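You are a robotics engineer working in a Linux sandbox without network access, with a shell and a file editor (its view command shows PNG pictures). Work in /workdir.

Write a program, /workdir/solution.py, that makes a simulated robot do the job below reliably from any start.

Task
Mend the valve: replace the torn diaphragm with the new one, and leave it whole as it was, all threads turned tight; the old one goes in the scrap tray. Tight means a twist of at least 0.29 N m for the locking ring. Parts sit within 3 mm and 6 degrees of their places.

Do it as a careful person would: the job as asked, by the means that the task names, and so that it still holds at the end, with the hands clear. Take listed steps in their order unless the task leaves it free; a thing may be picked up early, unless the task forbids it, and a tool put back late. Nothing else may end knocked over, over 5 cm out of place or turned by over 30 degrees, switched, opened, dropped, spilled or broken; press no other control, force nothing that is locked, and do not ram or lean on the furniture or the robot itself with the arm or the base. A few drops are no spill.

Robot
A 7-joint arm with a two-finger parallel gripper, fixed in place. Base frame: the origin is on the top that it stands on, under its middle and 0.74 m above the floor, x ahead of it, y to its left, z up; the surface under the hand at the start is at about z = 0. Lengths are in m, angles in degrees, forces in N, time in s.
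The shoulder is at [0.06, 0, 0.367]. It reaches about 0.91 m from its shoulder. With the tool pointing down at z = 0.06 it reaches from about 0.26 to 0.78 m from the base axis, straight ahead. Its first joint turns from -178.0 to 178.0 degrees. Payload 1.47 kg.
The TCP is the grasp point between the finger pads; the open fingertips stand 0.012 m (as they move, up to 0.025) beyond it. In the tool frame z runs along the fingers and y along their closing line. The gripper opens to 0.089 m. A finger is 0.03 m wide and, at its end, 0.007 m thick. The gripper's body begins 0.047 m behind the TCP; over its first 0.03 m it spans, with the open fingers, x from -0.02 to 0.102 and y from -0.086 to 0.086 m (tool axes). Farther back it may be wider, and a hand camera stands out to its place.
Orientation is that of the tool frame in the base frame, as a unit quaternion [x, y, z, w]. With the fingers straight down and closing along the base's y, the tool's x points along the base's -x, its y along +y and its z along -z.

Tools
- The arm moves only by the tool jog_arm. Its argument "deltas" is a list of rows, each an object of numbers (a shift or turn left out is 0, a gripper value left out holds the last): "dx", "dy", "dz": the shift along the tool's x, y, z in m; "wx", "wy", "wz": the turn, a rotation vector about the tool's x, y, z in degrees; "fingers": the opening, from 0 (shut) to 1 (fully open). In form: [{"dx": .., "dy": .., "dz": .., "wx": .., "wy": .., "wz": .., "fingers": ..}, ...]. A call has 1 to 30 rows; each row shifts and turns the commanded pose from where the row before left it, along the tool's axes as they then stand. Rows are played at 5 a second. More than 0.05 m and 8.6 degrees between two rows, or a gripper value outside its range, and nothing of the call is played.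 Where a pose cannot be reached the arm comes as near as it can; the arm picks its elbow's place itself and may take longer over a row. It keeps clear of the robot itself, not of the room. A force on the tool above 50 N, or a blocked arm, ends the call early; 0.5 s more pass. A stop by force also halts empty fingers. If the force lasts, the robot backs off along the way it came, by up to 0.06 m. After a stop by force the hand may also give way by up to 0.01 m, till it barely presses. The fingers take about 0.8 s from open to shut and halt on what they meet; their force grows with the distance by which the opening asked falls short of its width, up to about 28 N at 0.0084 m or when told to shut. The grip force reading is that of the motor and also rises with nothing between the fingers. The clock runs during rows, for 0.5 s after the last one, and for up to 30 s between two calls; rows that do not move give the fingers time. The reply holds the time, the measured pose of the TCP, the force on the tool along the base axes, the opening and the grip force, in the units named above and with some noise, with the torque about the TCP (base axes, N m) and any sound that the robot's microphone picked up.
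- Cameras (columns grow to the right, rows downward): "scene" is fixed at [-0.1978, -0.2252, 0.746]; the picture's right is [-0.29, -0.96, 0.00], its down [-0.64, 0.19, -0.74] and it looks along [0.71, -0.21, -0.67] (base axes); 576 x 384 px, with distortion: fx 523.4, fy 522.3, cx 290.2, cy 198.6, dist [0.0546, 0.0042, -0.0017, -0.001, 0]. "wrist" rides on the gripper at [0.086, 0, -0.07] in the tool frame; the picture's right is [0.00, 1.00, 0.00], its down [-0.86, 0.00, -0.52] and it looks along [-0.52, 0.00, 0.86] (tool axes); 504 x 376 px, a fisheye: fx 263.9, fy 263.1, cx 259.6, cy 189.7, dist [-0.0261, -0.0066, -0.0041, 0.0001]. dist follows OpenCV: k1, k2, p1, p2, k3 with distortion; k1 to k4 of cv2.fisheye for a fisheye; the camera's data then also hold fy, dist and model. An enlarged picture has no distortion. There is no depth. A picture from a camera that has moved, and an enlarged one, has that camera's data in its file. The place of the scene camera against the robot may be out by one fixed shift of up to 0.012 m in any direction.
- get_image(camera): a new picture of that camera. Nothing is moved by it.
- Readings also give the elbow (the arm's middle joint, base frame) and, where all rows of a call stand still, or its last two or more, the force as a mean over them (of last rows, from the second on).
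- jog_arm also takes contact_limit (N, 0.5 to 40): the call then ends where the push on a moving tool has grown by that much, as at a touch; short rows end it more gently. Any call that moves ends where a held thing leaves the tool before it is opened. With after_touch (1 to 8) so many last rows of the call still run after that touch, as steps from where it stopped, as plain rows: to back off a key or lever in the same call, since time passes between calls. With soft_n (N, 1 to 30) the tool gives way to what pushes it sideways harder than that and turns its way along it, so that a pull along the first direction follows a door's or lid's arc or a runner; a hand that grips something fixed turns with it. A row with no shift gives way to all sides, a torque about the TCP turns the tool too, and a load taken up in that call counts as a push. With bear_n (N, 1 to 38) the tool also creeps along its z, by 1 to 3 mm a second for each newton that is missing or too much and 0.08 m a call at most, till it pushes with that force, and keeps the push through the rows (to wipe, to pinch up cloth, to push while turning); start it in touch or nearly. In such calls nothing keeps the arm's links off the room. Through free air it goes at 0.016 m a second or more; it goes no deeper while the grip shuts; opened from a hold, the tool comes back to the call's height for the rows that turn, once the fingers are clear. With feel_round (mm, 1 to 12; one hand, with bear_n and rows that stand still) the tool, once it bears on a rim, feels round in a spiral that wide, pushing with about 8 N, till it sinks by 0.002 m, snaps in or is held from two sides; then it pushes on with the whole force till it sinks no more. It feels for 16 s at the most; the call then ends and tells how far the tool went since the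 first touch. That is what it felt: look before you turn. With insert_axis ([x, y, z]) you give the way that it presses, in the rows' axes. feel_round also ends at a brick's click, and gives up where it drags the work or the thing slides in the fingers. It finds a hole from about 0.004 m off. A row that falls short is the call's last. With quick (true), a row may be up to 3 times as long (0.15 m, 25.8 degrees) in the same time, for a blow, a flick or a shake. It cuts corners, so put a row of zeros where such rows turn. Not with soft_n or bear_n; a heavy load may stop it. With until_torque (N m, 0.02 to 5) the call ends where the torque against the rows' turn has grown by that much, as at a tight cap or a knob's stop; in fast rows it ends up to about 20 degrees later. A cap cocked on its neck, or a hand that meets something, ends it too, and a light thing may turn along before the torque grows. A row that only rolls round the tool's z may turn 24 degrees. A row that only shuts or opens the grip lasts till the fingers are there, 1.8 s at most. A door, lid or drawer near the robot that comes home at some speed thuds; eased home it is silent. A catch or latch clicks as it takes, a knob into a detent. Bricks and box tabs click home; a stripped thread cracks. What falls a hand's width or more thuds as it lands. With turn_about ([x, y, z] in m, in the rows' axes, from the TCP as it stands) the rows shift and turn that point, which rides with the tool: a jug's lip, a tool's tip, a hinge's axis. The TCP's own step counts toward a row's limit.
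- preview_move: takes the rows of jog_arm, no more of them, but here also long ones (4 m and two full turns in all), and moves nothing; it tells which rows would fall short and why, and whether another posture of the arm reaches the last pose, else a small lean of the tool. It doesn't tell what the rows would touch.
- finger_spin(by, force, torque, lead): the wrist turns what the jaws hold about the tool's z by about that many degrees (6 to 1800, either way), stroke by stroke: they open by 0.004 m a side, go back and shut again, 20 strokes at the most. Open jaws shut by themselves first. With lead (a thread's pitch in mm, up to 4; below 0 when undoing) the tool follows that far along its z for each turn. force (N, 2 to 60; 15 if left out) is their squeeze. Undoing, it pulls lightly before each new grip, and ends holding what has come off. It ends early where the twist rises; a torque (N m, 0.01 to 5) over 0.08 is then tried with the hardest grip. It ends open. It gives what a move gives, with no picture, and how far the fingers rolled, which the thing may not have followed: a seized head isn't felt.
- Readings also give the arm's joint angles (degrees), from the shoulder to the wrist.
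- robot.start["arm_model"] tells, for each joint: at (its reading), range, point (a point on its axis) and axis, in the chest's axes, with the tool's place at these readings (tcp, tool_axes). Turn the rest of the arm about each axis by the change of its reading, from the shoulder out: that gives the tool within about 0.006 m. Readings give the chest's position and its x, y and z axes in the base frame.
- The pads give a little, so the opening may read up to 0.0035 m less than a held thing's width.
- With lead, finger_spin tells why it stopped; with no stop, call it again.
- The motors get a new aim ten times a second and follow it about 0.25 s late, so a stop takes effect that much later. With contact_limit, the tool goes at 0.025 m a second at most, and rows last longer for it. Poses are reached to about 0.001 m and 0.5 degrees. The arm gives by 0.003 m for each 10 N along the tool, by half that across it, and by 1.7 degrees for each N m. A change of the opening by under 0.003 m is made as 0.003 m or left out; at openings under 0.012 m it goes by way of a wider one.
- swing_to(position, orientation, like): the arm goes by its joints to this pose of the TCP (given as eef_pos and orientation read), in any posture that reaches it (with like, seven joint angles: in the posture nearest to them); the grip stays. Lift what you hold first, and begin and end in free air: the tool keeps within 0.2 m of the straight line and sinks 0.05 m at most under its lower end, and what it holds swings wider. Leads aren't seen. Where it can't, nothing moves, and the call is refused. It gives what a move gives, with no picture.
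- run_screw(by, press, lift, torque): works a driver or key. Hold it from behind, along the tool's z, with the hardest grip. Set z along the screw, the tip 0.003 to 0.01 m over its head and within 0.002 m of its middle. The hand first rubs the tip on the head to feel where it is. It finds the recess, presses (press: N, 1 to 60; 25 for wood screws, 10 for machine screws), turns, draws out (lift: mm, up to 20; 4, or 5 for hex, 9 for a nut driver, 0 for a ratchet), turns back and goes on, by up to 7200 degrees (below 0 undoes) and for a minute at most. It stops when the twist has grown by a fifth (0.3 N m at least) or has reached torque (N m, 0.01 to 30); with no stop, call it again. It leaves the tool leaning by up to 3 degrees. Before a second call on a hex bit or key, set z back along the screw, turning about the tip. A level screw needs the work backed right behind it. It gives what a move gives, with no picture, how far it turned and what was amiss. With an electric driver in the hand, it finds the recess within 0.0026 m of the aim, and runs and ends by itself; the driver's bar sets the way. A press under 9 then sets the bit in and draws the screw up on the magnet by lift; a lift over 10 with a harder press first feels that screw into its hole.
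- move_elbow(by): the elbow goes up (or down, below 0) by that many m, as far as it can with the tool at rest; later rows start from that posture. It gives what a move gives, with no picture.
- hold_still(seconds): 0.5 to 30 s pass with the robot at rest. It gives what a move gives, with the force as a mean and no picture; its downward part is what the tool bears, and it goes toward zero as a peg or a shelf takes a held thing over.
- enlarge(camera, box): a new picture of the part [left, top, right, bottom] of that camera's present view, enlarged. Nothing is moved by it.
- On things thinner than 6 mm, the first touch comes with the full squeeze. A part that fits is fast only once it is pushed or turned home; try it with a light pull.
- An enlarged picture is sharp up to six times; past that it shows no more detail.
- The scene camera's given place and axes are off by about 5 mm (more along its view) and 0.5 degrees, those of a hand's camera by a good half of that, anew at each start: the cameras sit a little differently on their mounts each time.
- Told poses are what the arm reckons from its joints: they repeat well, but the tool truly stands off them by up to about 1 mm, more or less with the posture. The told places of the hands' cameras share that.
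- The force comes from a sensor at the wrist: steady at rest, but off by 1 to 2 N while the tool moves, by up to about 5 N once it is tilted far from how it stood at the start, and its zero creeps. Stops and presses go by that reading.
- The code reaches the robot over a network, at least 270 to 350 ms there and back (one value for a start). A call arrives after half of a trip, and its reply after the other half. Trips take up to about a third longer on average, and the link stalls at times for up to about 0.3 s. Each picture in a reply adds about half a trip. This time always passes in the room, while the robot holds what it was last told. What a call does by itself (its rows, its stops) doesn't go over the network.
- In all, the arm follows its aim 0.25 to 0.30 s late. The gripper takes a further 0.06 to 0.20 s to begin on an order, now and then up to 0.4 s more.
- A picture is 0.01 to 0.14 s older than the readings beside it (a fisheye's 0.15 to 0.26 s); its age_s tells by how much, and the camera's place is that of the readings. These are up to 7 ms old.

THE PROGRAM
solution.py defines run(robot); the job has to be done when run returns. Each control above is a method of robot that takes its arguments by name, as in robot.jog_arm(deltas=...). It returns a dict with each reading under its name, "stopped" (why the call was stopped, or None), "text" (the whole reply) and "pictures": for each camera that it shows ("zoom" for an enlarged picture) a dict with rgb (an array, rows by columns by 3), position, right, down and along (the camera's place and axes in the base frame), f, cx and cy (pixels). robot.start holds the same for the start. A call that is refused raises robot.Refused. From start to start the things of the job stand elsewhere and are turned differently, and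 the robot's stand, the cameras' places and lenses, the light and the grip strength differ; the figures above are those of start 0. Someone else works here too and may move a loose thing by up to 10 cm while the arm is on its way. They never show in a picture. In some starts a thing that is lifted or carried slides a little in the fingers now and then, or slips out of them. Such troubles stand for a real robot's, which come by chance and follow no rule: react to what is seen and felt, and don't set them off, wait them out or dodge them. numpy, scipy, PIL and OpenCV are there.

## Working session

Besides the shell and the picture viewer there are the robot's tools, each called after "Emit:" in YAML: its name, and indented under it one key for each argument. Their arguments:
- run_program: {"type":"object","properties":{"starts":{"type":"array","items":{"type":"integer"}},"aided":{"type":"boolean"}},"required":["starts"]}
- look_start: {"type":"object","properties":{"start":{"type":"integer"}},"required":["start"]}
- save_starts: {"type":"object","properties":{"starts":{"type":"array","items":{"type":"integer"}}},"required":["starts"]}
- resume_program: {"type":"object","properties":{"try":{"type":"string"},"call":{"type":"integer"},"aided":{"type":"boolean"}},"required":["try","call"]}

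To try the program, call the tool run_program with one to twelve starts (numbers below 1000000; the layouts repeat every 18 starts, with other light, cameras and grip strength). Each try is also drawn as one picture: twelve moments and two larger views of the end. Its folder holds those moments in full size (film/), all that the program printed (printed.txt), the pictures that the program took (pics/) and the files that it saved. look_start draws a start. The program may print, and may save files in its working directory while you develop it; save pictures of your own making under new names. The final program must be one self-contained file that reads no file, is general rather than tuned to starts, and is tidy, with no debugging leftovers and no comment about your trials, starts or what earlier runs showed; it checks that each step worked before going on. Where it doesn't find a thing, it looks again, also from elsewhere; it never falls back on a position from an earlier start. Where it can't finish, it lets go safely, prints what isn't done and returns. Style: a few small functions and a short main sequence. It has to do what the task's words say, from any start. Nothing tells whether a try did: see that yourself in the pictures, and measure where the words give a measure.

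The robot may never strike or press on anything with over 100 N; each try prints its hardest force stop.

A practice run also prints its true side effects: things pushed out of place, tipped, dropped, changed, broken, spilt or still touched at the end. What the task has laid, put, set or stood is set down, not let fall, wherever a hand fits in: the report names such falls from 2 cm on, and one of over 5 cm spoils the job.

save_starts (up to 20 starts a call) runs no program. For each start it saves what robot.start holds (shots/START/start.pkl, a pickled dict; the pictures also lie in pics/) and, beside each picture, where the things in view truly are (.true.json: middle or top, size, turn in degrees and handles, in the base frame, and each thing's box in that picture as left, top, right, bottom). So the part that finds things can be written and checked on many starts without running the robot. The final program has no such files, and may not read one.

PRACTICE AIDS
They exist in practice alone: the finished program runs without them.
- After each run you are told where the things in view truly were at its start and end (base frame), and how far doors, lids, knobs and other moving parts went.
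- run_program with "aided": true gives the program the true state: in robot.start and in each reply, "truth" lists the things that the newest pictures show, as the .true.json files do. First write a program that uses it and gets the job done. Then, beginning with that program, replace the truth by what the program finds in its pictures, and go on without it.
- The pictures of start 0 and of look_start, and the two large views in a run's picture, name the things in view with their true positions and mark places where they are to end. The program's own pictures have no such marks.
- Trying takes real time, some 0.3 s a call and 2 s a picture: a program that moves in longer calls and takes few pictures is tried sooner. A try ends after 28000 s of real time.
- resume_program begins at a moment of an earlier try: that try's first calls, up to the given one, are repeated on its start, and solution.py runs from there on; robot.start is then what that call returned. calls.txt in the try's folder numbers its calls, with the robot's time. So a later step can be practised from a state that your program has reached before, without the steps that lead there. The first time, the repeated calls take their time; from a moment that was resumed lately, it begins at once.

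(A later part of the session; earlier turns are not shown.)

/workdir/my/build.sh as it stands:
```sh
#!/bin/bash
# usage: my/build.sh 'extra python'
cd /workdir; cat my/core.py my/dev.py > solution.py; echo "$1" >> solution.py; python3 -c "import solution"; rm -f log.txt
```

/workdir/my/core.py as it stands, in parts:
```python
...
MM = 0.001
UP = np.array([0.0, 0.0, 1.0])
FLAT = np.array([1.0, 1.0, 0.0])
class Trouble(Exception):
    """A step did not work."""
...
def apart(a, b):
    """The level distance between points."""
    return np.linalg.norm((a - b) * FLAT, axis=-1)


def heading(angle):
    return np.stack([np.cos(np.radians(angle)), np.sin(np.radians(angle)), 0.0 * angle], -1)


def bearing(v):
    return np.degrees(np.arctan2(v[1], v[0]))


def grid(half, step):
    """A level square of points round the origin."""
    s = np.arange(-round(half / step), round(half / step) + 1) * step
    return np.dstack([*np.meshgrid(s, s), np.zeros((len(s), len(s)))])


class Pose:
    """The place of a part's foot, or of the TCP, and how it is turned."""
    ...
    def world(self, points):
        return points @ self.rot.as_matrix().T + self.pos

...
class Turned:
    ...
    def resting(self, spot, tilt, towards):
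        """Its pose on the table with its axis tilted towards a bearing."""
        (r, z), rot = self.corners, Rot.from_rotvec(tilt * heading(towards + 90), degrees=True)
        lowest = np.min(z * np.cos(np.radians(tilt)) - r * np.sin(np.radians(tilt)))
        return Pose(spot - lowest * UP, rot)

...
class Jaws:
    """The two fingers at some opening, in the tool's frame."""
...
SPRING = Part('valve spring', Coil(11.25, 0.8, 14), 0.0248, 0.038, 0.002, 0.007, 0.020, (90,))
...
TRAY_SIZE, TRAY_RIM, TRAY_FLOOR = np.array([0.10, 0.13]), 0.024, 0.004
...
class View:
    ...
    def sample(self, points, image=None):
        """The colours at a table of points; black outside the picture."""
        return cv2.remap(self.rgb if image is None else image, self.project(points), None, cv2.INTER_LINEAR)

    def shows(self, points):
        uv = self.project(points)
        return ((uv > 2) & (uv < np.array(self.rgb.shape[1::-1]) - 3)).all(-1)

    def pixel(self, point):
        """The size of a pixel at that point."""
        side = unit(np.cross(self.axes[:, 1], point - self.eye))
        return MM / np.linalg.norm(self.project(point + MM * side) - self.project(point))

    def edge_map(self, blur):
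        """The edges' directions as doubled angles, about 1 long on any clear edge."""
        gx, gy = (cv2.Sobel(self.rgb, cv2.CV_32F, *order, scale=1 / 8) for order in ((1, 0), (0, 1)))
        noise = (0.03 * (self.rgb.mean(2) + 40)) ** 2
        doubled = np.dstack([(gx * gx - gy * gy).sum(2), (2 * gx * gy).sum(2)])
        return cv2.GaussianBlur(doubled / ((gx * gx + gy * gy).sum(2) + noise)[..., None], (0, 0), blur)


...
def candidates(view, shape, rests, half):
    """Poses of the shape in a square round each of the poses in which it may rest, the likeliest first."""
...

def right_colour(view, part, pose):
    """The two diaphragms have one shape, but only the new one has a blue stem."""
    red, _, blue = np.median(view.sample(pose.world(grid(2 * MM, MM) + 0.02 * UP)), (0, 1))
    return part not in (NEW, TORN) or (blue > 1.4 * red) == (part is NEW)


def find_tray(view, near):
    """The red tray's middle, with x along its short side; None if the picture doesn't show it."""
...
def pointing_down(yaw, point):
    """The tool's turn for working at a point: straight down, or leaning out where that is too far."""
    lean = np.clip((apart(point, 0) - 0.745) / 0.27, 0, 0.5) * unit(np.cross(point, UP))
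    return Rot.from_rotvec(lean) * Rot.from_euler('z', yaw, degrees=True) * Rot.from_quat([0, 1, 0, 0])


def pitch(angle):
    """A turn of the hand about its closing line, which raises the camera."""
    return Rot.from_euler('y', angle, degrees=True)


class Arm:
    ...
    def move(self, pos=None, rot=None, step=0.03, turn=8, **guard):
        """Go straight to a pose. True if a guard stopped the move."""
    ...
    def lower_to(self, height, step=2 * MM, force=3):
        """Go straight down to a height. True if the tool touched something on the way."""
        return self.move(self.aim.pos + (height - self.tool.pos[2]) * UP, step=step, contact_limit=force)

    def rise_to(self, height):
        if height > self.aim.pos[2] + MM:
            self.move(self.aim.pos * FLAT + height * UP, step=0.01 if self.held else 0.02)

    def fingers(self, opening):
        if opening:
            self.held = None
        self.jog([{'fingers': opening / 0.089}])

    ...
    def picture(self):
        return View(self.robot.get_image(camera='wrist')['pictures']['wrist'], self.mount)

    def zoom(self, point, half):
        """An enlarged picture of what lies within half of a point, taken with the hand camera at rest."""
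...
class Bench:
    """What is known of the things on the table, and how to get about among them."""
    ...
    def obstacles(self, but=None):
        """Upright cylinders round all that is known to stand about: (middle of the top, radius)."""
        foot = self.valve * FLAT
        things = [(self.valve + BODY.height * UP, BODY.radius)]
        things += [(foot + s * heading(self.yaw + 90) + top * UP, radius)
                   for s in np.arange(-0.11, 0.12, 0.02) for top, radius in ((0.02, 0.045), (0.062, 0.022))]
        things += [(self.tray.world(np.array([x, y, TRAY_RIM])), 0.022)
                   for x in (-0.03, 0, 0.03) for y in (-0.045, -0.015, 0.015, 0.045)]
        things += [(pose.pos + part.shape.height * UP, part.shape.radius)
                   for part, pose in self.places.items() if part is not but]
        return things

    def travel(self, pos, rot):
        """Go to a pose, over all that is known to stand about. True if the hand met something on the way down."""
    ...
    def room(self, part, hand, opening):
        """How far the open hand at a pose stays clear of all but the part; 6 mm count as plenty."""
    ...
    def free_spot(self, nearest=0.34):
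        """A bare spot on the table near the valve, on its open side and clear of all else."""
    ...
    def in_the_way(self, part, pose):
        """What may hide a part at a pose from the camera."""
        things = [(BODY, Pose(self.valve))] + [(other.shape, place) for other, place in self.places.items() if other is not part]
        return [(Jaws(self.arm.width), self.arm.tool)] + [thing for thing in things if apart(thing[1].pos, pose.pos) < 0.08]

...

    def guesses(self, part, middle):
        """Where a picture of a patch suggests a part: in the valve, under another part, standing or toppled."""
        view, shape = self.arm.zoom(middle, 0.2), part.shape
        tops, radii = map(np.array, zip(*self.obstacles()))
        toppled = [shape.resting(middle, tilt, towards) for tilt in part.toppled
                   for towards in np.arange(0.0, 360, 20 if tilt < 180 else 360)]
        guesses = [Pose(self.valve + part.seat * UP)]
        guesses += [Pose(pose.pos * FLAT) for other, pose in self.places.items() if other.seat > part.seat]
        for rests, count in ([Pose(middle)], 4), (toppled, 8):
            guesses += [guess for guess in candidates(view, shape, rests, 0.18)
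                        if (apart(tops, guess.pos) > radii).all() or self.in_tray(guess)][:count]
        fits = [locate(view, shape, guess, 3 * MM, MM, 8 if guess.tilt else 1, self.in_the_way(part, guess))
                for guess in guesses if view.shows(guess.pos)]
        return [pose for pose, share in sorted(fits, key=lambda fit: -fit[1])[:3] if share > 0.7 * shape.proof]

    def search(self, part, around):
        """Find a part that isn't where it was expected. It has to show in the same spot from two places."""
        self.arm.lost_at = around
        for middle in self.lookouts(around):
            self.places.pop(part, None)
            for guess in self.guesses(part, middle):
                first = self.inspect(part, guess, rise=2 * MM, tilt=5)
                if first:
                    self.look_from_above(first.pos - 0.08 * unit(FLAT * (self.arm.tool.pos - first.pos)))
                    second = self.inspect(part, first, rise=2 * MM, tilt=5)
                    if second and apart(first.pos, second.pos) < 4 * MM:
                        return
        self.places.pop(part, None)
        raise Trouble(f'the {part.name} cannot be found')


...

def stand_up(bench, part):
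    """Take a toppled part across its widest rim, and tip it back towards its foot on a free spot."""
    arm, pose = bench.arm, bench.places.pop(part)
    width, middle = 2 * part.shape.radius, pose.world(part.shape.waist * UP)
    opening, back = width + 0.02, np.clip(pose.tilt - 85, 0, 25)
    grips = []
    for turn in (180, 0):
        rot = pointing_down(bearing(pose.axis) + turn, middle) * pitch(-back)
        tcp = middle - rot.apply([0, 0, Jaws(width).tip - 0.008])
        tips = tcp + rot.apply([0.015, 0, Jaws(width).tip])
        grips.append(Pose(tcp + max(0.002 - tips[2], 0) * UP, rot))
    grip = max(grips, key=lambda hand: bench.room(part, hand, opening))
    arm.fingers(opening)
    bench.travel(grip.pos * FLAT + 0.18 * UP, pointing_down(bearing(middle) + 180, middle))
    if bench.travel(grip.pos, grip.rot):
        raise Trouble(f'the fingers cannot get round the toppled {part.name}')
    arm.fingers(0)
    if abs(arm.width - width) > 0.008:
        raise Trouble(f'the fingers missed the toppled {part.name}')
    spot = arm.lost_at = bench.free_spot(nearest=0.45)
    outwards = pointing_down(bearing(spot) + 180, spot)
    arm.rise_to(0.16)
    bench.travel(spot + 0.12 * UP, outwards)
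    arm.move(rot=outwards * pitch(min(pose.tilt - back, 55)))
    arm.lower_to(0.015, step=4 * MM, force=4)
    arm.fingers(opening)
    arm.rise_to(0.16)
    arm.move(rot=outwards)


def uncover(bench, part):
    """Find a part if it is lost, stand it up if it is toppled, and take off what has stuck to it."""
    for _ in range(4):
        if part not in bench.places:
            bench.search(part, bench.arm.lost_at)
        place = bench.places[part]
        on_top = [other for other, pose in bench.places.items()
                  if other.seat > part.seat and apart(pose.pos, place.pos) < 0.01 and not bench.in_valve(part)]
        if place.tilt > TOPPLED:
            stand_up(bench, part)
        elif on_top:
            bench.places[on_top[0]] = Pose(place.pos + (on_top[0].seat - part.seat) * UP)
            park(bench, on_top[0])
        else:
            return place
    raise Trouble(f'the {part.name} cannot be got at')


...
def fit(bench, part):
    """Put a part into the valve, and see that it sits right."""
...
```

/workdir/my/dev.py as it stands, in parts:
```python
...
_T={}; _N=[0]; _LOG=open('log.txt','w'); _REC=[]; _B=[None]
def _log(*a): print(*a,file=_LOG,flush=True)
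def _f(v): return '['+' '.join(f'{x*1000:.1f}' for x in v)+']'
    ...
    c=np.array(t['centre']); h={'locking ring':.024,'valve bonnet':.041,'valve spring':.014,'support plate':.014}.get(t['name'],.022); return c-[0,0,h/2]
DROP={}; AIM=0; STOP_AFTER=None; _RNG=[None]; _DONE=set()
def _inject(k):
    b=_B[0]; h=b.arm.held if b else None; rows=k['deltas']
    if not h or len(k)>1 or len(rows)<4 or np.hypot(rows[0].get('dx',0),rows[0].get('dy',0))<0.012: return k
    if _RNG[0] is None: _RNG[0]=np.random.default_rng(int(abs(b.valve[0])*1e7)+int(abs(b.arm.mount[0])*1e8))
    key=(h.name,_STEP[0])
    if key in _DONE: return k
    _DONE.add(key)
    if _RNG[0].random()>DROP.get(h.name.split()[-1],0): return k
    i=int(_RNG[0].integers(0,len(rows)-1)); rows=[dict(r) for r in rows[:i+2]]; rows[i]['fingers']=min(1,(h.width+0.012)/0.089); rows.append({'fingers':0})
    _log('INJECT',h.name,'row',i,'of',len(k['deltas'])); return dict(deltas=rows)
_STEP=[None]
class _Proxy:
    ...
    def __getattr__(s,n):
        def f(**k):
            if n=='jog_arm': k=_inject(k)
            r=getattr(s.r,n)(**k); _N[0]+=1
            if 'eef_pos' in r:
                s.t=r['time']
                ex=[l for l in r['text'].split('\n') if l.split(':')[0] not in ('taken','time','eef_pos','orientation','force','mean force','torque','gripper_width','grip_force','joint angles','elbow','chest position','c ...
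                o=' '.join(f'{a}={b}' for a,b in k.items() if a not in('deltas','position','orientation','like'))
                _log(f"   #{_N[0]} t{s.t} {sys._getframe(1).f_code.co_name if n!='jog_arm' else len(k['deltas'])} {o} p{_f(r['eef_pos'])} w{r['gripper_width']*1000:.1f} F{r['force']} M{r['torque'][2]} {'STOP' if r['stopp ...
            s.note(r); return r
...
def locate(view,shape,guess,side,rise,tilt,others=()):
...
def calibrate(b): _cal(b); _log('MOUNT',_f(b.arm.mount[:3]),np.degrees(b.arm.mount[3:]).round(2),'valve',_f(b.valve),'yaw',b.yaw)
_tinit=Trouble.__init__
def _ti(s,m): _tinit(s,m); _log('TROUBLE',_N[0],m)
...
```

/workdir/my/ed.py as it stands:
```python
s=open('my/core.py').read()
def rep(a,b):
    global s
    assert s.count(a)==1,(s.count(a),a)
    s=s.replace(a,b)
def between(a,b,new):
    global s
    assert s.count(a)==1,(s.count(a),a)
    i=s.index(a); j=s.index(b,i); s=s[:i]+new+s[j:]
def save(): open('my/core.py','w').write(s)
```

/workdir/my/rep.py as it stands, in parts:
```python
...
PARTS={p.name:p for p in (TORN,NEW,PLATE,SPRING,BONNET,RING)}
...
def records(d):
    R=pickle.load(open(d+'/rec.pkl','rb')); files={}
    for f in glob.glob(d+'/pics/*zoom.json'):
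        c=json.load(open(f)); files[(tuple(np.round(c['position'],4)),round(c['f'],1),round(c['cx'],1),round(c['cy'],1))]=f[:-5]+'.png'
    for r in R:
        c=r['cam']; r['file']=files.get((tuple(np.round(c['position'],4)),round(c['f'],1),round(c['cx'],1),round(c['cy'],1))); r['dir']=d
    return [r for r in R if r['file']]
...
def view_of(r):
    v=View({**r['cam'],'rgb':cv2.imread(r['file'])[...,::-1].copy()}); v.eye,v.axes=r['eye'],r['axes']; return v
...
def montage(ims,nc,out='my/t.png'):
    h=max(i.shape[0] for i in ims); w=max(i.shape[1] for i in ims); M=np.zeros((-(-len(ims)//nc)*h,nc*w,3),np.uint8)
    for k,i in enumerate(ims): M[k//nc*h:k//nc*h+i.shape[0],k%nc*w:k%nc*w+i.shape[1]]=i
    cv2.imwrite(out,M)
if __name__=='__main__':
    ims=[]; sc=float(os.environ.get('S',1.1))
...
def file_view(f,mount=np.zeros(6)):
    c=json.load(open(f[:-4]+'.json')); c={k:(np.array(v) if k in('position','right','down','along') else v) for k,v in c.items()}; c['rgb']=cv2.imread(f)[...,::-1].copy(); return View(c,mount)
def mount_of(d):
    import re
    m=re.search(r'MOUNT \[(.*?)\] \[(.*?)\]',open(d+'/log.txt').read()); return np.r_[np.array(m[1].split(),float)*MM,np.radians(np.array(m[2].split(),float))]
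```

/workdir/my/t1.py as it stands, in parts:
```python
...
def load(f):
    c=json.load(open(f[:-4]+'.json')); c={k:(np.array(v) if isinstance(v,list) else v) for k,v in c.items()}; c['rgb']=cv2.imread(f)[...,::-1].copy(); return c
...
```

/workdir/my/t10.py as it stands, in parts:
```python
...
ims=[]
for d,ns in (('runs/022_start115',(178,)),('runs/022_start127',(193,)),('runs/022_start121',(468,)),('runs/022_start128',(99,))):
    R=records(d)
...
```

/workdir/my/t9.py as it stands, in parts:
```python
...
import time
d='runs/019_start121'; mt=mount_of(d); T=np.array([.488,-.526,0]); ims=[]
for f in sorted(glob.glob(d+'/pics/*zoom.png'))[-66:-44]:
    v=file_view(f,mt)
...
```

View /workdir/my/t.png

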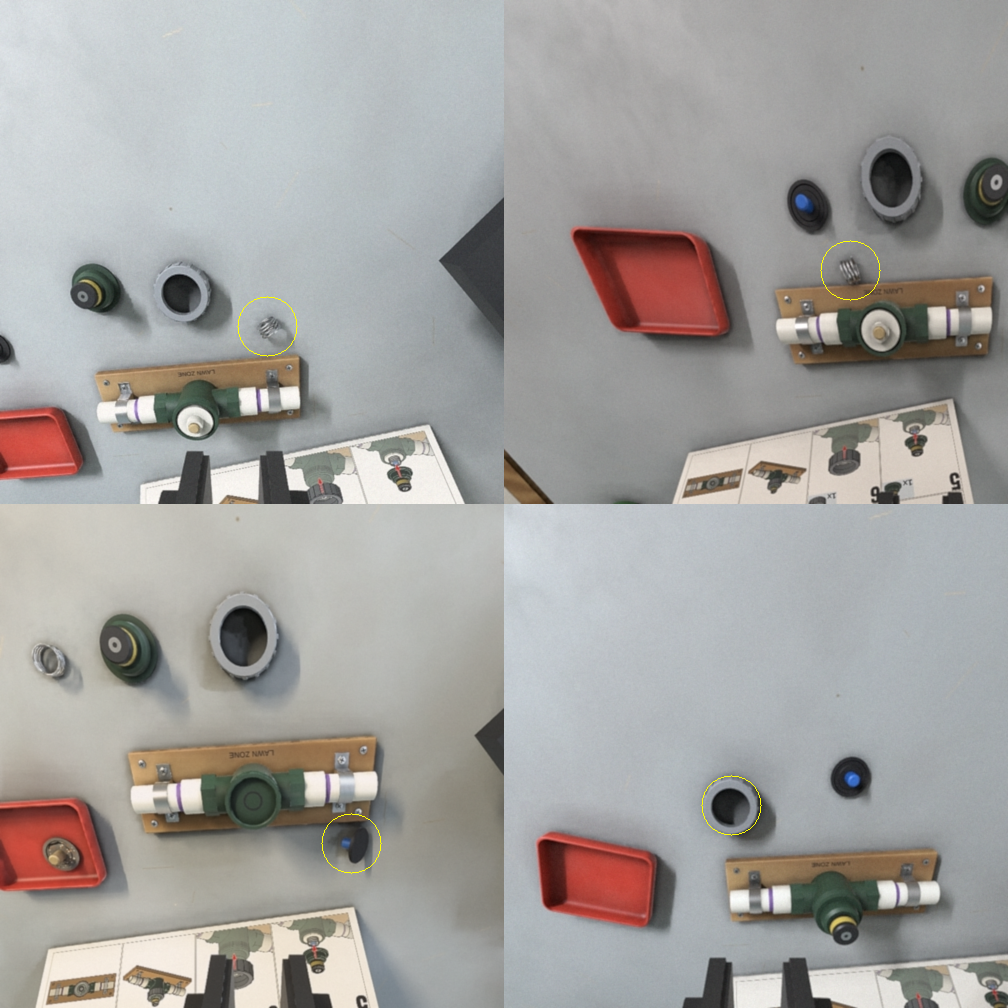

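```bash
cd /workdir && python3 - <<'E'
s=open('my/dev.py').read()
s=s.replace("""            if n=='jog_arm': k=_inject(k)
            r=getattr(s.r,n)(**k); _N[0]+=1
""","""            k0=k
            if n=='jog_arm': k=_inject(k)
            r=getattr(s.r,n)(**k); _N[0]+=1
            if k is not k0: r=dict(r,stopped='the held thing left the tool')
""")
open('my/dev.py','w').write(s)
E
cat > my/t11.py <<'E'
from rep import *
import re,time
def known_things(d):
    m=re.search(r'valve \[(.*?)\] yaw ([-\d.]+)',open(d+'/log.txt').read()); valve=np.array(m[1].split(),float)*MM; yaw=float(m[2])
    foot=valve*FLAT
    things=[(valve+0.03*UP,0.026)]+[(foot + s * heading(yaw + 90) + top * UP, radius) for s in np.arange(-0.11, 0.12, 0.02) for top, radius in ((0.02, 0.045), (0.062, 0.022))]
    return valve,yaw,things
def lumps(view, middle, size, known, mode=0):
    step=2*MM
    cells=grid(0.22,step)+middle+0.008*UP
    e=view.sample(cells,view.edge_map(0.7)); edged=np.linalg.norm(e,axis=2)
    free=view.shows(cells)
    for top,radius in known:
        for z in (0,top[2]):
            free&=apart(cells+(view.eye-cells)*(z-0.008)/(view.eye[2]-0.008),top)>radius
    edged=edged*free
    s=size/step
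    inner=cv2.GaussianBlur(edged,(0,0),0.55*s); outer=cv2.GaussianBlur(edged,(0,0),1.3*s)
    score=inner-outer*mode
    peaks=(score==cv2.dilate(score,np.ones((int(2*s),)*2)))&(score>0.01)
    order=np.argsort(-score[peaks])
    return cells[peaks][order],score[peaks][order],score,edged
def cases():
    for d in ('runs/019_start121','runs/022_start115','runs/022_start127','runs/022_start121','runs/022_start128'):
        if d.startswith('runs/019'):
            mt=mount_of(d); T=np.array([.488,-.526,.012])
            for f in sorted(glob.glob(d+'/pics/*zoom.png'))[-66:-44]:
                v=file_view(f,mt)
                if v.pixel(T)>0.6*MM and v.shows(T): yield d,f[-12:-9],v,SPRING,dict(centre=T,tilt=90,yaw=None)
            continue
        seen=set(); cnt={}
        for r in records(d):
            if r['who'][0]=='guesses' and r['n'] not in seen:
                seen.add(r['n']); v=view_of(r); T=np.array(r['truth']['centre'])
                if v.shows(T):
                    cnt[r['name']]=cnt.get(r['name'],0)+1
                    if cnt[r['name']]<=5: yield d,r['n'],v,PARTS[r['name']],r['truth']
def mid_of(v):
    c=np.array(v.picture['rgb'].shape[1::-1])/2; ray=v.axes@[(c[0]-v.picture['cx'])/v.picture['f'],(c[1]-v.picture['cy'])/v.picture['f'],1]; return v.eye-ray*v.eye[2]/ray[2]
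if __name__=='__main__':
    ims=[]
    for d,n,v,part,t in cases():
        valve,yaw,known=known_things(d); T=np.array(t['centre']); mid=mid_of(v)
        if abs(T-mid)[:2].max()>0.2: continue
        out=[]
        for mode in (0,1,1.5):
            P_,S_,score,edged=lumps(v,mid,part.shape.radius,known,mode)
            i=np.argmin(apart(P_,T)); out.append(f'rank {i} d {apart(P_[i],T)*1e3:.0f} s {S_[i]:.2f}/{S_[0]:.2f}')
        print(d[5:],n,part.name,t['tilt'],f'px {v.pixel(T)*1e3:.1f}',' | '.join(out))
        ims.append(cv2.cvtColor((np.hstack([edged,np.clip(score*4,0,1)])*255).astype(np.uint8),cv2.COLOR_GRAY2BGR))
    montage(ims[::2][:12],3)
E
python3 my/t11.py
```

```text
019_start121 156 valve spring 90 px 0.9 rank 9 d 4 s 0.49/0.88 | rank 6 d 9 s 0.21/0.29 | rank 2 d 10 s 0.07/0.11
019_start121 172 valve spring 90 px 1.0 rank 2 d 8 s 0.47/0.87 | rank 2 d 9 s 0.19/0.27 | rank 0 d 11 s 0.06/0.06
022_start115 178 valve spring 90 px 1.1 rank 8 d 14 s 0.54/0.81 | rank 15 d 14 s 0.19/0.29 | rank 10 d 15 s 0.03/0.15
022_start127 136 valve bonnet 0 px 1.0 rank 0 d 6 s 0.68/0.68 | rank 0 d 8 s 0.34/0.34 | rank 1 d 12 s 0.17/0.19
022_start127 197 valve spring 90 px 1.1 rank 23 d 6 s 0.49/0.89 | rank 14 d 10 s 0.23/0.36 | rank 3 d 13 s 0.11/0.20
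022_start127 227 valve spring 90 px 1.1 rank 9 d 13 s 0.58/0.83 | rank 0 d 19 s 0.27/0.27 | rank 0 d 20 s 0.13/0.13
022_start127 261 valve spring 90 px 0.5 rank 22 d 8 s 0.54/0.79 | rank 9 d 8 s 0.26/0.37 | rank 5 d 6 s 0.13/0.18
022_start127 288 valve spring 90 px 1.1 rank 23 d 7 s 0.51/0.89 | rank 15 d 6 s 0.23/0.36 | rank 3 d 7 s 0.10/0.20
022_start121 161 valve spring 0 px 1.1 rank 6 d 34 s 0.75/0.91 | rank 17 d 11 s 0.16/0.30 | rank 3 d 105 s 0.03/0.19
022_start121 208 valve spring 0 px 1.1 rank 11 d 8 s 0.57/0.90 | rank 5 d 11 s 0.21/0.24 | rank 2 d 11 s 0.05/0.16
022_start121 234 support plate 0 px 0.9 rank 3 d 7 s 0.65/0.87 | rank 0 d 7 s 0.36/0.36 | rank 0 d 7 s 0.22/0.22
022_start121 300 torn diaphragm 131 px 1.3 rank 4 d 52 s 0.65/0.80 | rank 9 d 26 s 0.23/0.35 | rank 3 d 60 s 0.10/0.22
022_start121 348 torn diaphragm 131 px 0.8 rank 4 d 16 s 0.61/0.65 | rank 9 d 18 s 0.23/0.29 | rank 14 d 18 s 0.05/0.16
022_start121 363 torn diaphragm 131 px 1.1 rank 4 d 58 s 0.70/0.80 | rank 14 d 20 s 0.21/0.31 | rank 18 d 21 s 0.02/0.19
022_start121 468 new diaphragm 131 px 1.1 rank 10 d 11 s 0.52/0.74 | rank 5 d 12 s 0.24/0.30 | rank 3 d 12 s 0.10/0.19
022_start121 516 new diaphragm 131 px 1.0 rank 8 d 15 s 0.42/0.59 | rank 5 d 17 s 0.19/0.31 | rank 3 d 18 s 0.08/0.21
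022_start128 98 locking ring 0 px 1.1 rank 1 d 18 s 0.64/0.72 | rank 2 d 19 s 0.30/0.36 | rank 2 d 20 s 0.13/0.25
022_start128 143 locking ring 0 px 1.0 rank 4 d 22 s 0.51/0.63 | rank 2 d 22 s 0.26/0.28 | rank 1 d 24 s 0.14/0.16
```

View /workdir/my/t.png

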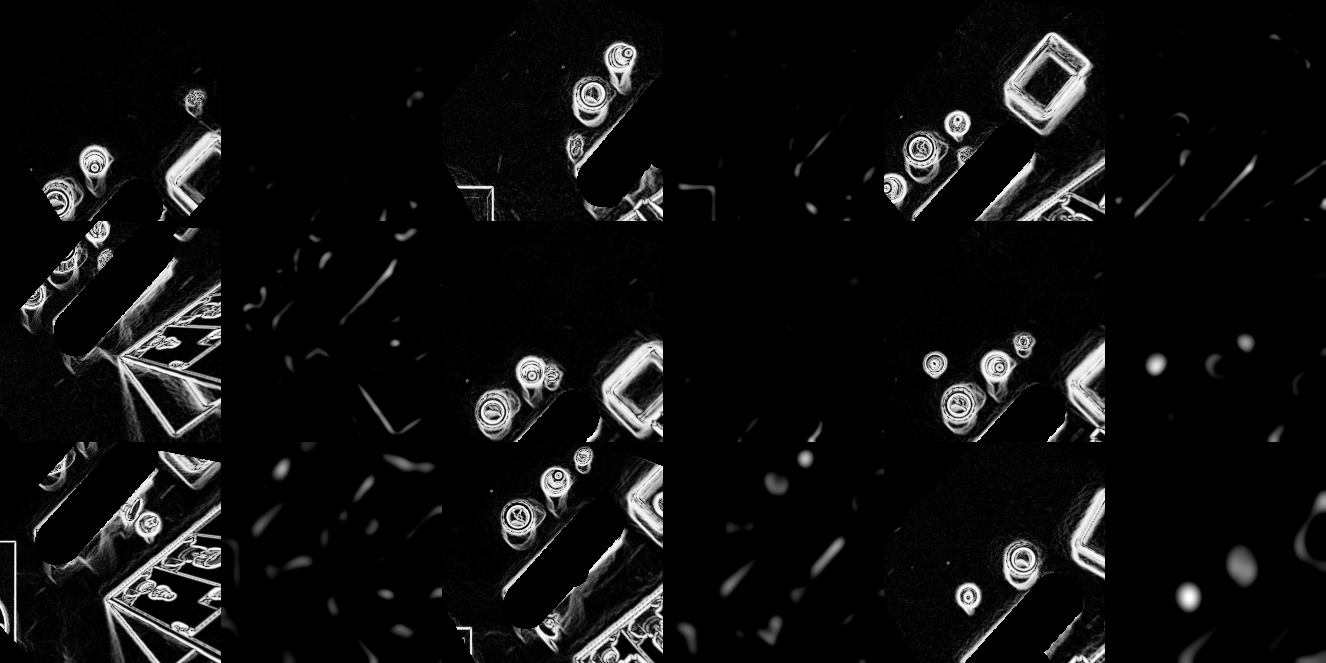

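```bash
cd /workdir && cat > my/t12.py <<'E'
from t11 import *
def state(d,n,lost):
    valve,yaw,things=known_things(d); places={}
    R=pickle.load(open(d+'/rec.pkl','rb'))
    for r in R:
        if r['n']<=int(n) and r['name'] in PARTS and r['truth']: places[r['name']]=np.array(r['truth']['centre'])
    places.pop(lost,None)
    things+=[(c*FLAT+(c[2]+PARTS[k].shape.height/2)*UP,PARTS[k].shape.radius) for k,c in places.items()]
    tray=find_tray(file_view(sorted(glob.glob(d+'/pics/*wrist.png'))[1]),valve)
    return valve,yaw,things,tray
def lumps(view, middle, size, known, k=1.0):
    step=2*MM
    cells=grid(0.22,step)+middle+0.008*UP
    grey=np.log(view.rgb.mean(2)+40)
    detail=abs(grey-cv2.GaussianBlur(grey,(0,0),1.5))
    detail=cv2.GaussianBlur(np.clip(detail/0.02-0.5,0,1),(0,0),1)
    free=view.shows(cells)
    for top,radius in known:
        for z in (0,top[2]):
            free&=apart(cells+(view.eye-cells)*(z-0.008)/(view.eye[2]-0.008),top)>radius+0.003
    edged=view.sample(cells,detail)*free
    s=size/step
    score=cv2.GaussianBlur(edged,(0,0),0.6*s)-k*cv2.GaussianBlur(edged,(0,0),1.5*s)
    peaks=(score==cv2.dilate(score,np.ones((int(2*s),)*2)))&(score>0.01)
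    order=np.argsort(-score[peaks])
    return cells[peaks][order],score[peaks][order],score,edged
if __name__=='__main__':
    ims=[]
    for d,n,v,part,t in cases():
        T=np.array(t['centre']); mid=mid_of(v)
        if abs(T-mid)[:2].max()>0.2: continue
        valve,yaw,known,tray=state(d,n if not d.startswith('runs/019') else 150,part.name)
        if tray: known+=[(tray.world(np.array([x,y,TRAY_RIM-TRAY_FLOOR])),0.008) for x in np.linspace(-.046,.046,10) for y in np.linspace(-.061,.061,13) if abs(x)>.045 or abs(y)>.06]
        out=[]
        for mode in (0,1,1.5):
            P_,S_,score,edged=lumps(v,mid,part.shape.radius,known,mode)
            i=np.argmin(apart(P_,T)); out.append(f'rank {i} d {apart(P_[i],T)*1e3:.0f} s {S_[i]:.2f}/{S_[0]:.2f}')
        print(d[5:],n,part.name,t['tilt'],f'px {v.pixel(T)*1e3:.1f}',' | '.join(out))
        ims.append(cv2.cvtColor((np.hstack([edged,np.clip(score*4,0,1)])*255).astype(np.uint8),cv2.COLOR_GRAY2BGR))
    montage(ims[::2][:12],3)
E
python3 my/t12.py
```

```text
019_start121 156 valve spring 90 px 0.9 rank 0 d 3 s 0.61/0.61 | rank 0 d 3 s 0.42/0.42 | rank 0 d 3 s 0.32/0.32
019_start121 172 valve spring 90 px 1.0 rank 0 d 4 s 0.60/0.60 | rank 0 d 4 s 0.42/0.42 | rank 0 d 4 s 0.33/0.33
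022_start115 178 valve spring 90 px 1.1 rank 3 d 4 s 0.54/0.77 | rank 1 d 2 s 0.32/0.34 | rank 0 d 2 s 0.22/0.22
022_start127 136 valve bonnet 0 px 1.0 rank 0 d 2 s 0.63/0.63 | rank 0 d 2 s 0.44/0.44 | rank 0 d 2 s 0.34/0.34
022_start127 197 valve spring 90 px 1.1 rank 5 d 3 s 0.52/0.75 | rank 1 d 3 s 0.38/0.44 | rank 0 d 3 s 0.31/0.31
022_start127 227 valve spring 90 px 1.1 rank 1 d 5 s 0.59/0.81 | rank 0 d 5 s 0.39/0.39 | rank 0 d 5 s 0.30/0.30
022_start127 261 valve spring 90 px 0.5 rank 7 d 9 s 0.57/0.76 | rank 0 d 9 s 0.40/0.40 | rank 0 d 9 s 0.31/0.31
022_start127 288 valve spring 90 px 1.1 rank 5 d 3 s 0.54/0.79 | rank 1 d 3 s 0.39/0.46 | rank 0 d 3 s 0.32/0.32
022_start121 161 valve spring 0 px 1.1 rank 1 d 5 s 0.64/0.77 | rank 1 d 5 s 0.42/0.49 | rank 1 d 5 s 0.31/0.35
022_start121 208 valve spring 0 px 1.1 rank 0 d 3 s 0.61/0.61 | rank 0 d 3 s 0.37/0.37 | rank 0 d 5 s 0.26/0.26
022_start121 234 support plate 0 px 0.9 rank 0 d 5 s 0.56/0.56 | rank 0 d 5 s 0.39/0.39 | rank 0 d 5 s 0.30/0.30
022_start121 300 torn diaphragm 131 px 1.3 rank 2 d 15 s 0.39/0.44 | rank 1 d 17 s 0.24/0.26 | rank 0 d 16 s 0.17/0.17
022_start121 348 torn diaphragm 131 px 0.8 rank 8 d 5 s 0.41/0.67 | rank 4 d 5 s 0.27/0.34 | rank 1 d 5 s 0.19/0.19
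022_start121 363 torn diaphragm 131 px 1.1 rank 4 d 6 s 0.43/0.67 | rank 2 d 6 s 0.30/0.33 | rank 0 d 6 s 0.23/0.23
022_start121 468 new diaphragm 131 px 1.1 rank 6 d 20 s 0.35/0.70 | rank 2 d 20 s 0.23/0.30 | rank 0 d 20 s 0.17/0.17
022_start121 516 new diaphragm 131 px 1.0 rank 7 d 23 s 0.22/0.73 | rank 7 d 23 s 0.13/0.33 | rank 4 d 25 s 0.09/0.29
022_start128 98 locking ring 0 px 1.1 rank 1 d 14 s 0.47/0.48 | rank 0 d 15 s 0.30/0.30 | rank 0 d 15 s 0.22/0.22
022_start128 143 locking ring 0 px 1.0 rank 0 d 15 s 0.35/0.35 | rank 0 d 17 s 0.22/0.22 | rank 0 d 17 s 0.16/0.16
```

View /workdir/my/t.png

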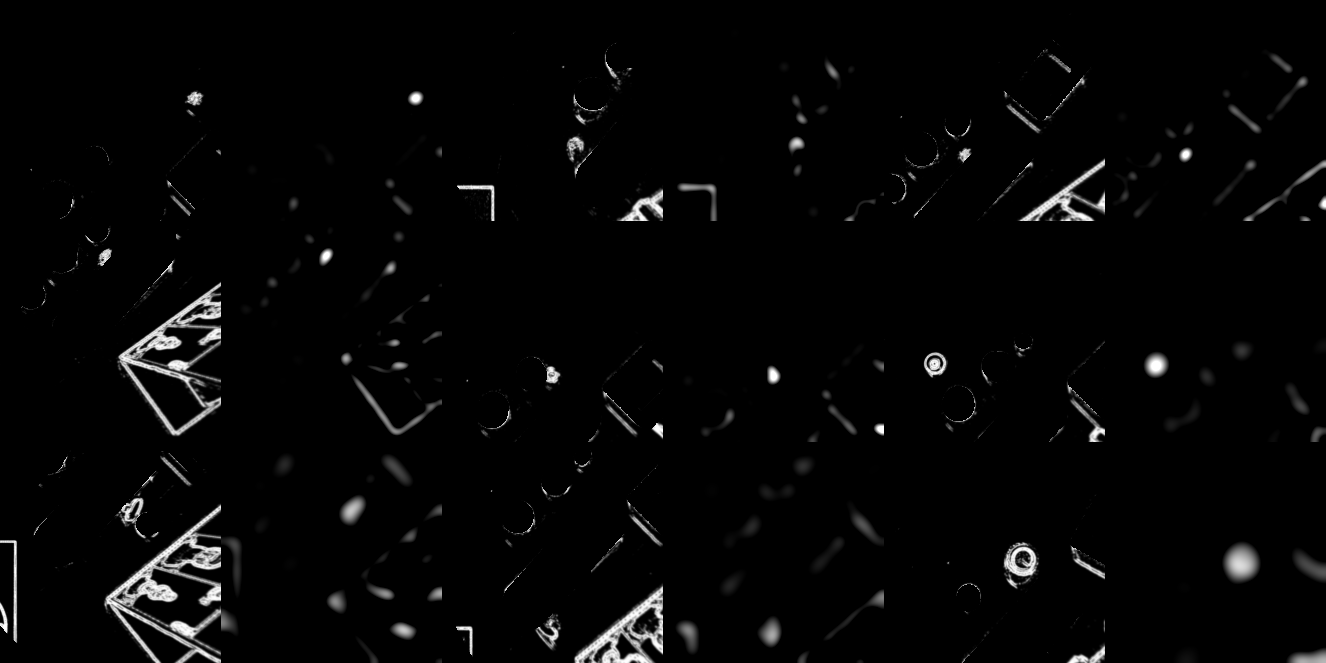

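```bash
cd /workdir && for f in runs/0{0,1}*/log.txt; do if grep -q "slipped\|left the tool" $f; then echo "== $f"; grep -B4 -m2 "TROUBLE.*\(slipped\|left the tool\)" $f | grep -v SEE | cut -c1-140; grep "STEP\|slipped" $f | grep -B1 slipped | grep STEP; fi; done 2>/dev/null | head -90; echo; grep -h "look_at_load" runs/01[6-9]*/log.txt | python3 -c "
import sys,re,numpy as np
for l in sys.stdin:
    d=np.array(re.search(r'dguess \[(.*?)\]',l)[1].split(),float)
    if abs(d).max()>2.0: print(l[:150].strip())
" | head -30
```

```text
== runs/017_start2/log.txt
   #145 t267.0 1  p[374.8 -304.4 101.0] w32.0 F[-0.1, -0.6, 0.3] M0.0  
   #146 t268.4 1  p[374.8 -304.4 101.0] w18.0 F[0.0, -0.7, 0.4] M0.0  
   #147 t271.1 4  p[374.5 -303.9 133.8] w18.0 F[0.1, -0.6, 0.0] M0.0  
   #148 t273.0 9  p[215.5 -313.4 133.8] w0.0 F[-0.1, -0.6, 0.3] M-0.02 STOP NOTE heard: thud | stopped in row 6: the held thing left the too
TROUBLE 148 the support plate slipped out of the fingers
STEP park support plate call 136
== runs/017_start9/log.txt
   #137 t253.2 1  p[409.2 -198.0 101.4] w37.6 F[0.3, -0.4, 0.2] M-0.01  
   #138 t254.7 1  p[408.8 -199.0 101.2] w24.8 F[0.2, -0.3, -0.2] M-0.01  
   #139 t257.2 4  p[409.6 -198.7 131.6] w24.8 F[0.3, -0.3, 0.0] M-0.01  
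   #140 t259.9 10  p[484.1 -438.9 130.9] w0.0 F[0.4, -0.2, 0.0] M-0.01 STOP NOTE heard: thud | stopped in row 9: the held thing left the too
TROUBLE 140 the valve spring slipped out of the fingers
STEP park valve spring call 119
== runs/018_start113/log.txt
   #234 t380.4 1  p[480.5 -509.1 29.9] w31.9 F[0.1, 0.0, -0.1] M0.01  
   #235 t381.8 1  p[480.8 -509.5 30.2] w17.9 F[0.2, 0.0, -0.2] M0.0  
   #236 t384.9 11  p[480.9 -510.0 132.4] w17.9 F[0.1, 0.2, -0.4] M0.0  
   #237 t386.4 9  p[479.7 -418.8 132.9] w0.0 F[0.0, 0.1, -0.2] M0.02 STOP NOTE heard: thud | stopped in row 4: the held thing left the tool;
TROUBLE 237 the support plate slipped out of the fingers
STEP fit support plate call 221
== runs/019_start120/log.txt
   #162 t286.8 4  p[374.0 -161.4 133.9] w18.0 F[-0.5, -0.4, -0.3] M0.0  
   #163 t291.1 13  p[495.2 -507.8 134.7] w18.0 F[-0.4, -0.6, -0.2] M0.0  
   #164 t292.9 4  p[494.9 -507.5 62.7] w18.0 F[-0.7, -0.6, 0.0] M0.01  
   #165 t295.1 5 contact_limit=3 p[495.2 -507.6 38.2] w0.0 F[-0.4, -0.6, -0.1] M0.0 STOP NOTE stopped in row 5: the held thing left the tool
TROUBLE 165 the support plate slipped out of the fingers
STEP park support plate call 145
== runs/019_start121/log.txt
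   #119 t222.6 1  p[303.8 -233.1 100.1] w37.6 F[0.0, 0.6, -0.5] M0.01  
   #120 t224.5 1  p[304.1 -233.3 100.8] w24.9 F[0.3, 0.6, -0.3] M0.01  
   #121 t227.2 3  p[304.0 -232.6 130.3] w24.9 F[0.5, 0.5, -0.4] M0.01  
   #122 t230.1 9  p[348.6 -472.0 130.8] w0.0 F[0.6, 0.4, -0.6] M0.01 STOP NOTE heard: thud | stopped in row 9: the held thing left the tool;
TROUBLE 122 the valve spring slipped out of the fingers
STEP park valve spring call 104

SEE #177 torn diaphragm look_at_load<take share 0.44 at [306.7 -233.3 90.9] tilt 2.1 dguess [2.1 0.2 -2.3] err [2.7 0.7 -3.1] ttilt 0
```

```bash
cd /workdir && cp my/core.py my/core_v2.py && python3 - <<'E'
import json,glob
t=json.load(open(glob.glob('shots/0/pics/*scene*.true.json')[0]))
for x in (t if isinstance(t,list) else t.get('things',t)): print(x if isinstance(x,str) else {k:v for k,v in x.items() if k in('name','centre','top','size','yaw')})
E
```

```text
{'name': 'new diaphragm', 'centre': [0.406, -0.434, 0.011], 'size': [0.041, 0.041, 0.022], 'yaw': 89.0}
{'name': 'valve bonnet', 'centre': [0.375, -0.233, 0.093], 'size': [0.051, 0.051, 0.041], 'yaw': -45.0}
{'name': 'locking ring', 'centre': [0.375, -0.233, 0.074], 'size': [0.06, 0.06, 0.024], 'yaw': -45.0}
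{'name': 'valve scrap', 'top': [0.587, -0.375, 0.004], 'size': [0.124, 0.094], 'yaw': -45.0}
```

```bash
cd /workdir && python3 - <<'E'
exec(open('my/ed.py').read())
rep('''def right_colour(view''','''def lumps(view, middle, radius, known):
    """Spots round a middle where a thing of that radius lies on its own, apart from the known
    cylinders (middle of the top, radius); the likeliest first."""
    step, level = 2 * MM, 0.008
    cells = grid(0.22, step) + middle + level * UP
    grey = np.log(view.rgb.mean(2) + 40)
    detail = np.clip(abs(grey - cv2.GaussianBlur(grey, (0, 0), 1.5)) / 0.02 - 0.5, 0, 1)
    detail = view.sample(cells, cv2.GaussianBlur(detail, (0, 0), 1))
    for top, wide in known:
        for z in (0, top[2]):
            detail *= apart(cells + (view.eye - cells) * (z - level) / (view.eye[2] - level), top) > wide + 3 * MM
    inner, outer = (cv2.GaussianBlur(detail, (0, 0), scale * radius / step) for scale in (0.6, 1.5))
    score = inner - 1.5 * outer
    peaks = (score == cv2.dilate(score, np.ones([int(2 * radius / step)] * 2))) & (score > 0.04)
    return cells[peaks][np.argsort(-score[peaks])] * FLAT


def right_colour(view''')
rep('''        things += [(self.tray.world(np.array([x, y, TRAY_RIM])), 0.022)
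                   for x in (-0.03, 0, 0.03) for y in (-0.045, -0.015, 0.015, 0.045)]
''','''        things += [(self.tray.world(np.r_[TRAY_SIZE * [x, y] * 0.46, TRAY_RIM]), 0.008)
                   for x, y, _ in grid(1, 0.2).reshape(-1, 3) if max(abs(x), abs(y)) > 0.9]
''')
between('''    def guesses(self''','''    def search(self''','''    def guesses(self, part, middle):
        """Likely poses of a part: standing or toppled on a patch of the table, under another part, in the valve."""
        view, shape = self.arm.zoom(middle, 0.2), part.shape
        self.tray = find_tray(view, middle) or self.tray
        for spot in lumps(view, middle, shape.radius, self.obstacles())[:3]:
            view = self.arm.zoom(spot, 0.06)
            toppled = [shape.resting(spot, tilt, towards) for tilt in part.toppled
                       for towards in np.arange(0.0, 360, 15 if tilt < 180 else 360)]
            poses = candidates(view, shape, [Pose(spot)], 0) + candidates(view, shape, toppled, 0)[:5]
            fits = [locate(view, shape, pose, 2 * MM, 2 * MM, 8 if pose.tilt else 1, self.in_the_way(part, pose))
                    for pose in poses]
            yield from (pose for pose, share in sorted(fits, key=lambda fit: -fit[1])[:1] if share > shape.proof)
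        yield from [Pose(pose.pos * FLAT) for other, pose in self.places.items() if other.seat > part.seat]
        yield Pose(self.valve + part.seat * UP)

''')
rep('''            self.places.pop(part, None)
            for guess in self.guesses(part, middle):
''','''            for guess in self.guesses(part, middle):
''')
rep('''        self.arm.lost_at = around
        for middle''','''        self.arm.lost_at = around
        self.places.pop(part, None)
        for middle''')
rep('''                        return
        self.places.pop(part, None)
''','''                        return
                    del self.places[part]
''')
between('''def stand_up(''','''def uncover(''','''def toppled_grips(part, pose, opening):
    """Ways to grip a toppled part, the best first: the hand's pose, and how far to tip it afterwards."""
    middle, tip = pose.world(part.shape.waist * UP), Jaws(2 * part.shape.radius).tip
    for turn, back in ((180, np.clip(pose.tilt - 90, 0, 25)), (180, 0), (0, 0), (90, 0), (-90, 0)):
        rot = pointing_down(bearing(pose.axis) + turn, middle) * pitch(-back)
        for aside in (0, 0.009, -0.009):
            tcp = middle - rot.apply([aside, 0, tip - 0.008])
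            lowest = tcp + rot.apply([0.015, 0, tip])
            yield Pose(tcp + max(0.002 - lowest[2], 0) * UP, rot), min(pose.tilt - back, 55) * (turn == 180)


def stand_up(bench, part):
    """Carry a toppled part to a free spot, and there tip it back towards its foot."""
    arm, pose, opening = bench.arm, bench.places.pop(part), 2 * part.shape.radius + 0.016
    grip, tipping = max(toppled_grips(part, pose, opening), key=lambda way: min(bench.room(part, way[0], opening), 2 * MM))
    arm.fingers(opening)
    bench.travel(grip.pos * FLAT + 0.18 * UP, pointing_down(bearing(grip.pos) + 180, grip.pos))
    if bench.travel(grip.pos, grip.rot):
        raise Trouble(f'the fingers cannot get round the toppled {part.name}')
    arm.fingers(0)
    if arm.width < 0.003:
        raise Trouble(f'the fingers missed the toppled {part.name}')
    spot = arm.lost_at = bench.free_spot(nearest=0.45)
    outwards = pointing_down(bearing(spot) + 180, spot)
    arm.rise_to(0.16)
    bench.travel(spot + 0.1 * UP, outwards)
    arm.move(rot=outwards * pitch(tipping))
    arm.lower_to(0.015, step=4 * MM, force=4)
    arm.fingers(opening)
    arm.rise_to(0.16)
    arm.move(rot=outwards)


''')
rep("def toppled_grips(part, pose, opening):","def toppled_grips(part, pose):")
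rep("toppled_grips(part, pose, opening)","toppled_grips(part, pose)")
save()
s=open('my/dev.py').read()
s=s.replace("""    i=int(_RNG[0].integers(0,len(rows)-1)); rows=[dict(r) for r in rows[:i+2]]; rows[i]['fingers']=min(1,(h.width+0.012)/0.089); rows.append({'fingers':0})
""","""    rg=_RNG[0]; n=len(rows); i=int(rg.integers(n//2,n-1) if _STEP[0]!='fit' else rg.integers(0,max(1,n//2))); rows=[dict(r) for r in rows[:i+2]]
    if rg.random()<TOPPLE:
        a=float(rg.choice([-8,8])); m=int(rg.integers(4,7)); ax='wy'
        rows=rows[:i+1]+[{'dz':-0.02}]+[{ax:a}]*m+[{},{'fingers':min(1,(h.width+0.02)/0.089)},{},{}]+[{ax:-a}]*m+[{'fingers':0}]
    else: rows[i]['fingers']=min(1,(h.width+0.012)/0.089); rows.append({'fingers':0})
""").replace("DROP={}; AIM=0;","DROP={}; TOPPLE=0;")
s=s.replace("""_tinit=Trouble.__init__""","""_search=Bench.search
def _bsearch(b,part,around):
    _log('SEARCH',part.name,_N[0])
    try: _search(b,part,around)
    finally:
        t=_T.get(part.name); p=b.places.get(part)
        _log('FOUND' if p else 'NOTFOUND',part.name,_N[0],(f'{_f(p.pos)} tilt {p.tilt:.0f} bearing {bearing(p.axis):.0f} err '+_f(p.world(part.shape.height/2*UP)-t['centre'])) if p else '','true',t['centre'],t['tilt'])
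Bench.search=_bsearch
_su=stand_up
def stand_up(b,part): _log('STANDUP',part.name,_N[0]); _su(b,part)
_tinit=Trouble.__init__""")
open('my/dev.py','w').write(s)
E
cat > my/sum.sh <<'E'
#!/bin/bash
for d in "$@"; do echo "== $d"; grep -E "TROUBLE|INJECT|FOUND|STANDUP|END|${X:-NOTHING}" $d/log.txt | cut -c1-${W:-150} | head -${N:-40}; tail -2 $d/printed.txt | cut -c1-150; done
E
chmod +x my/sum.sh; my/build.sh "DROP={'spring':1,'plate':1}; TOPPLE=0.8"
```

```text
(no output)
```

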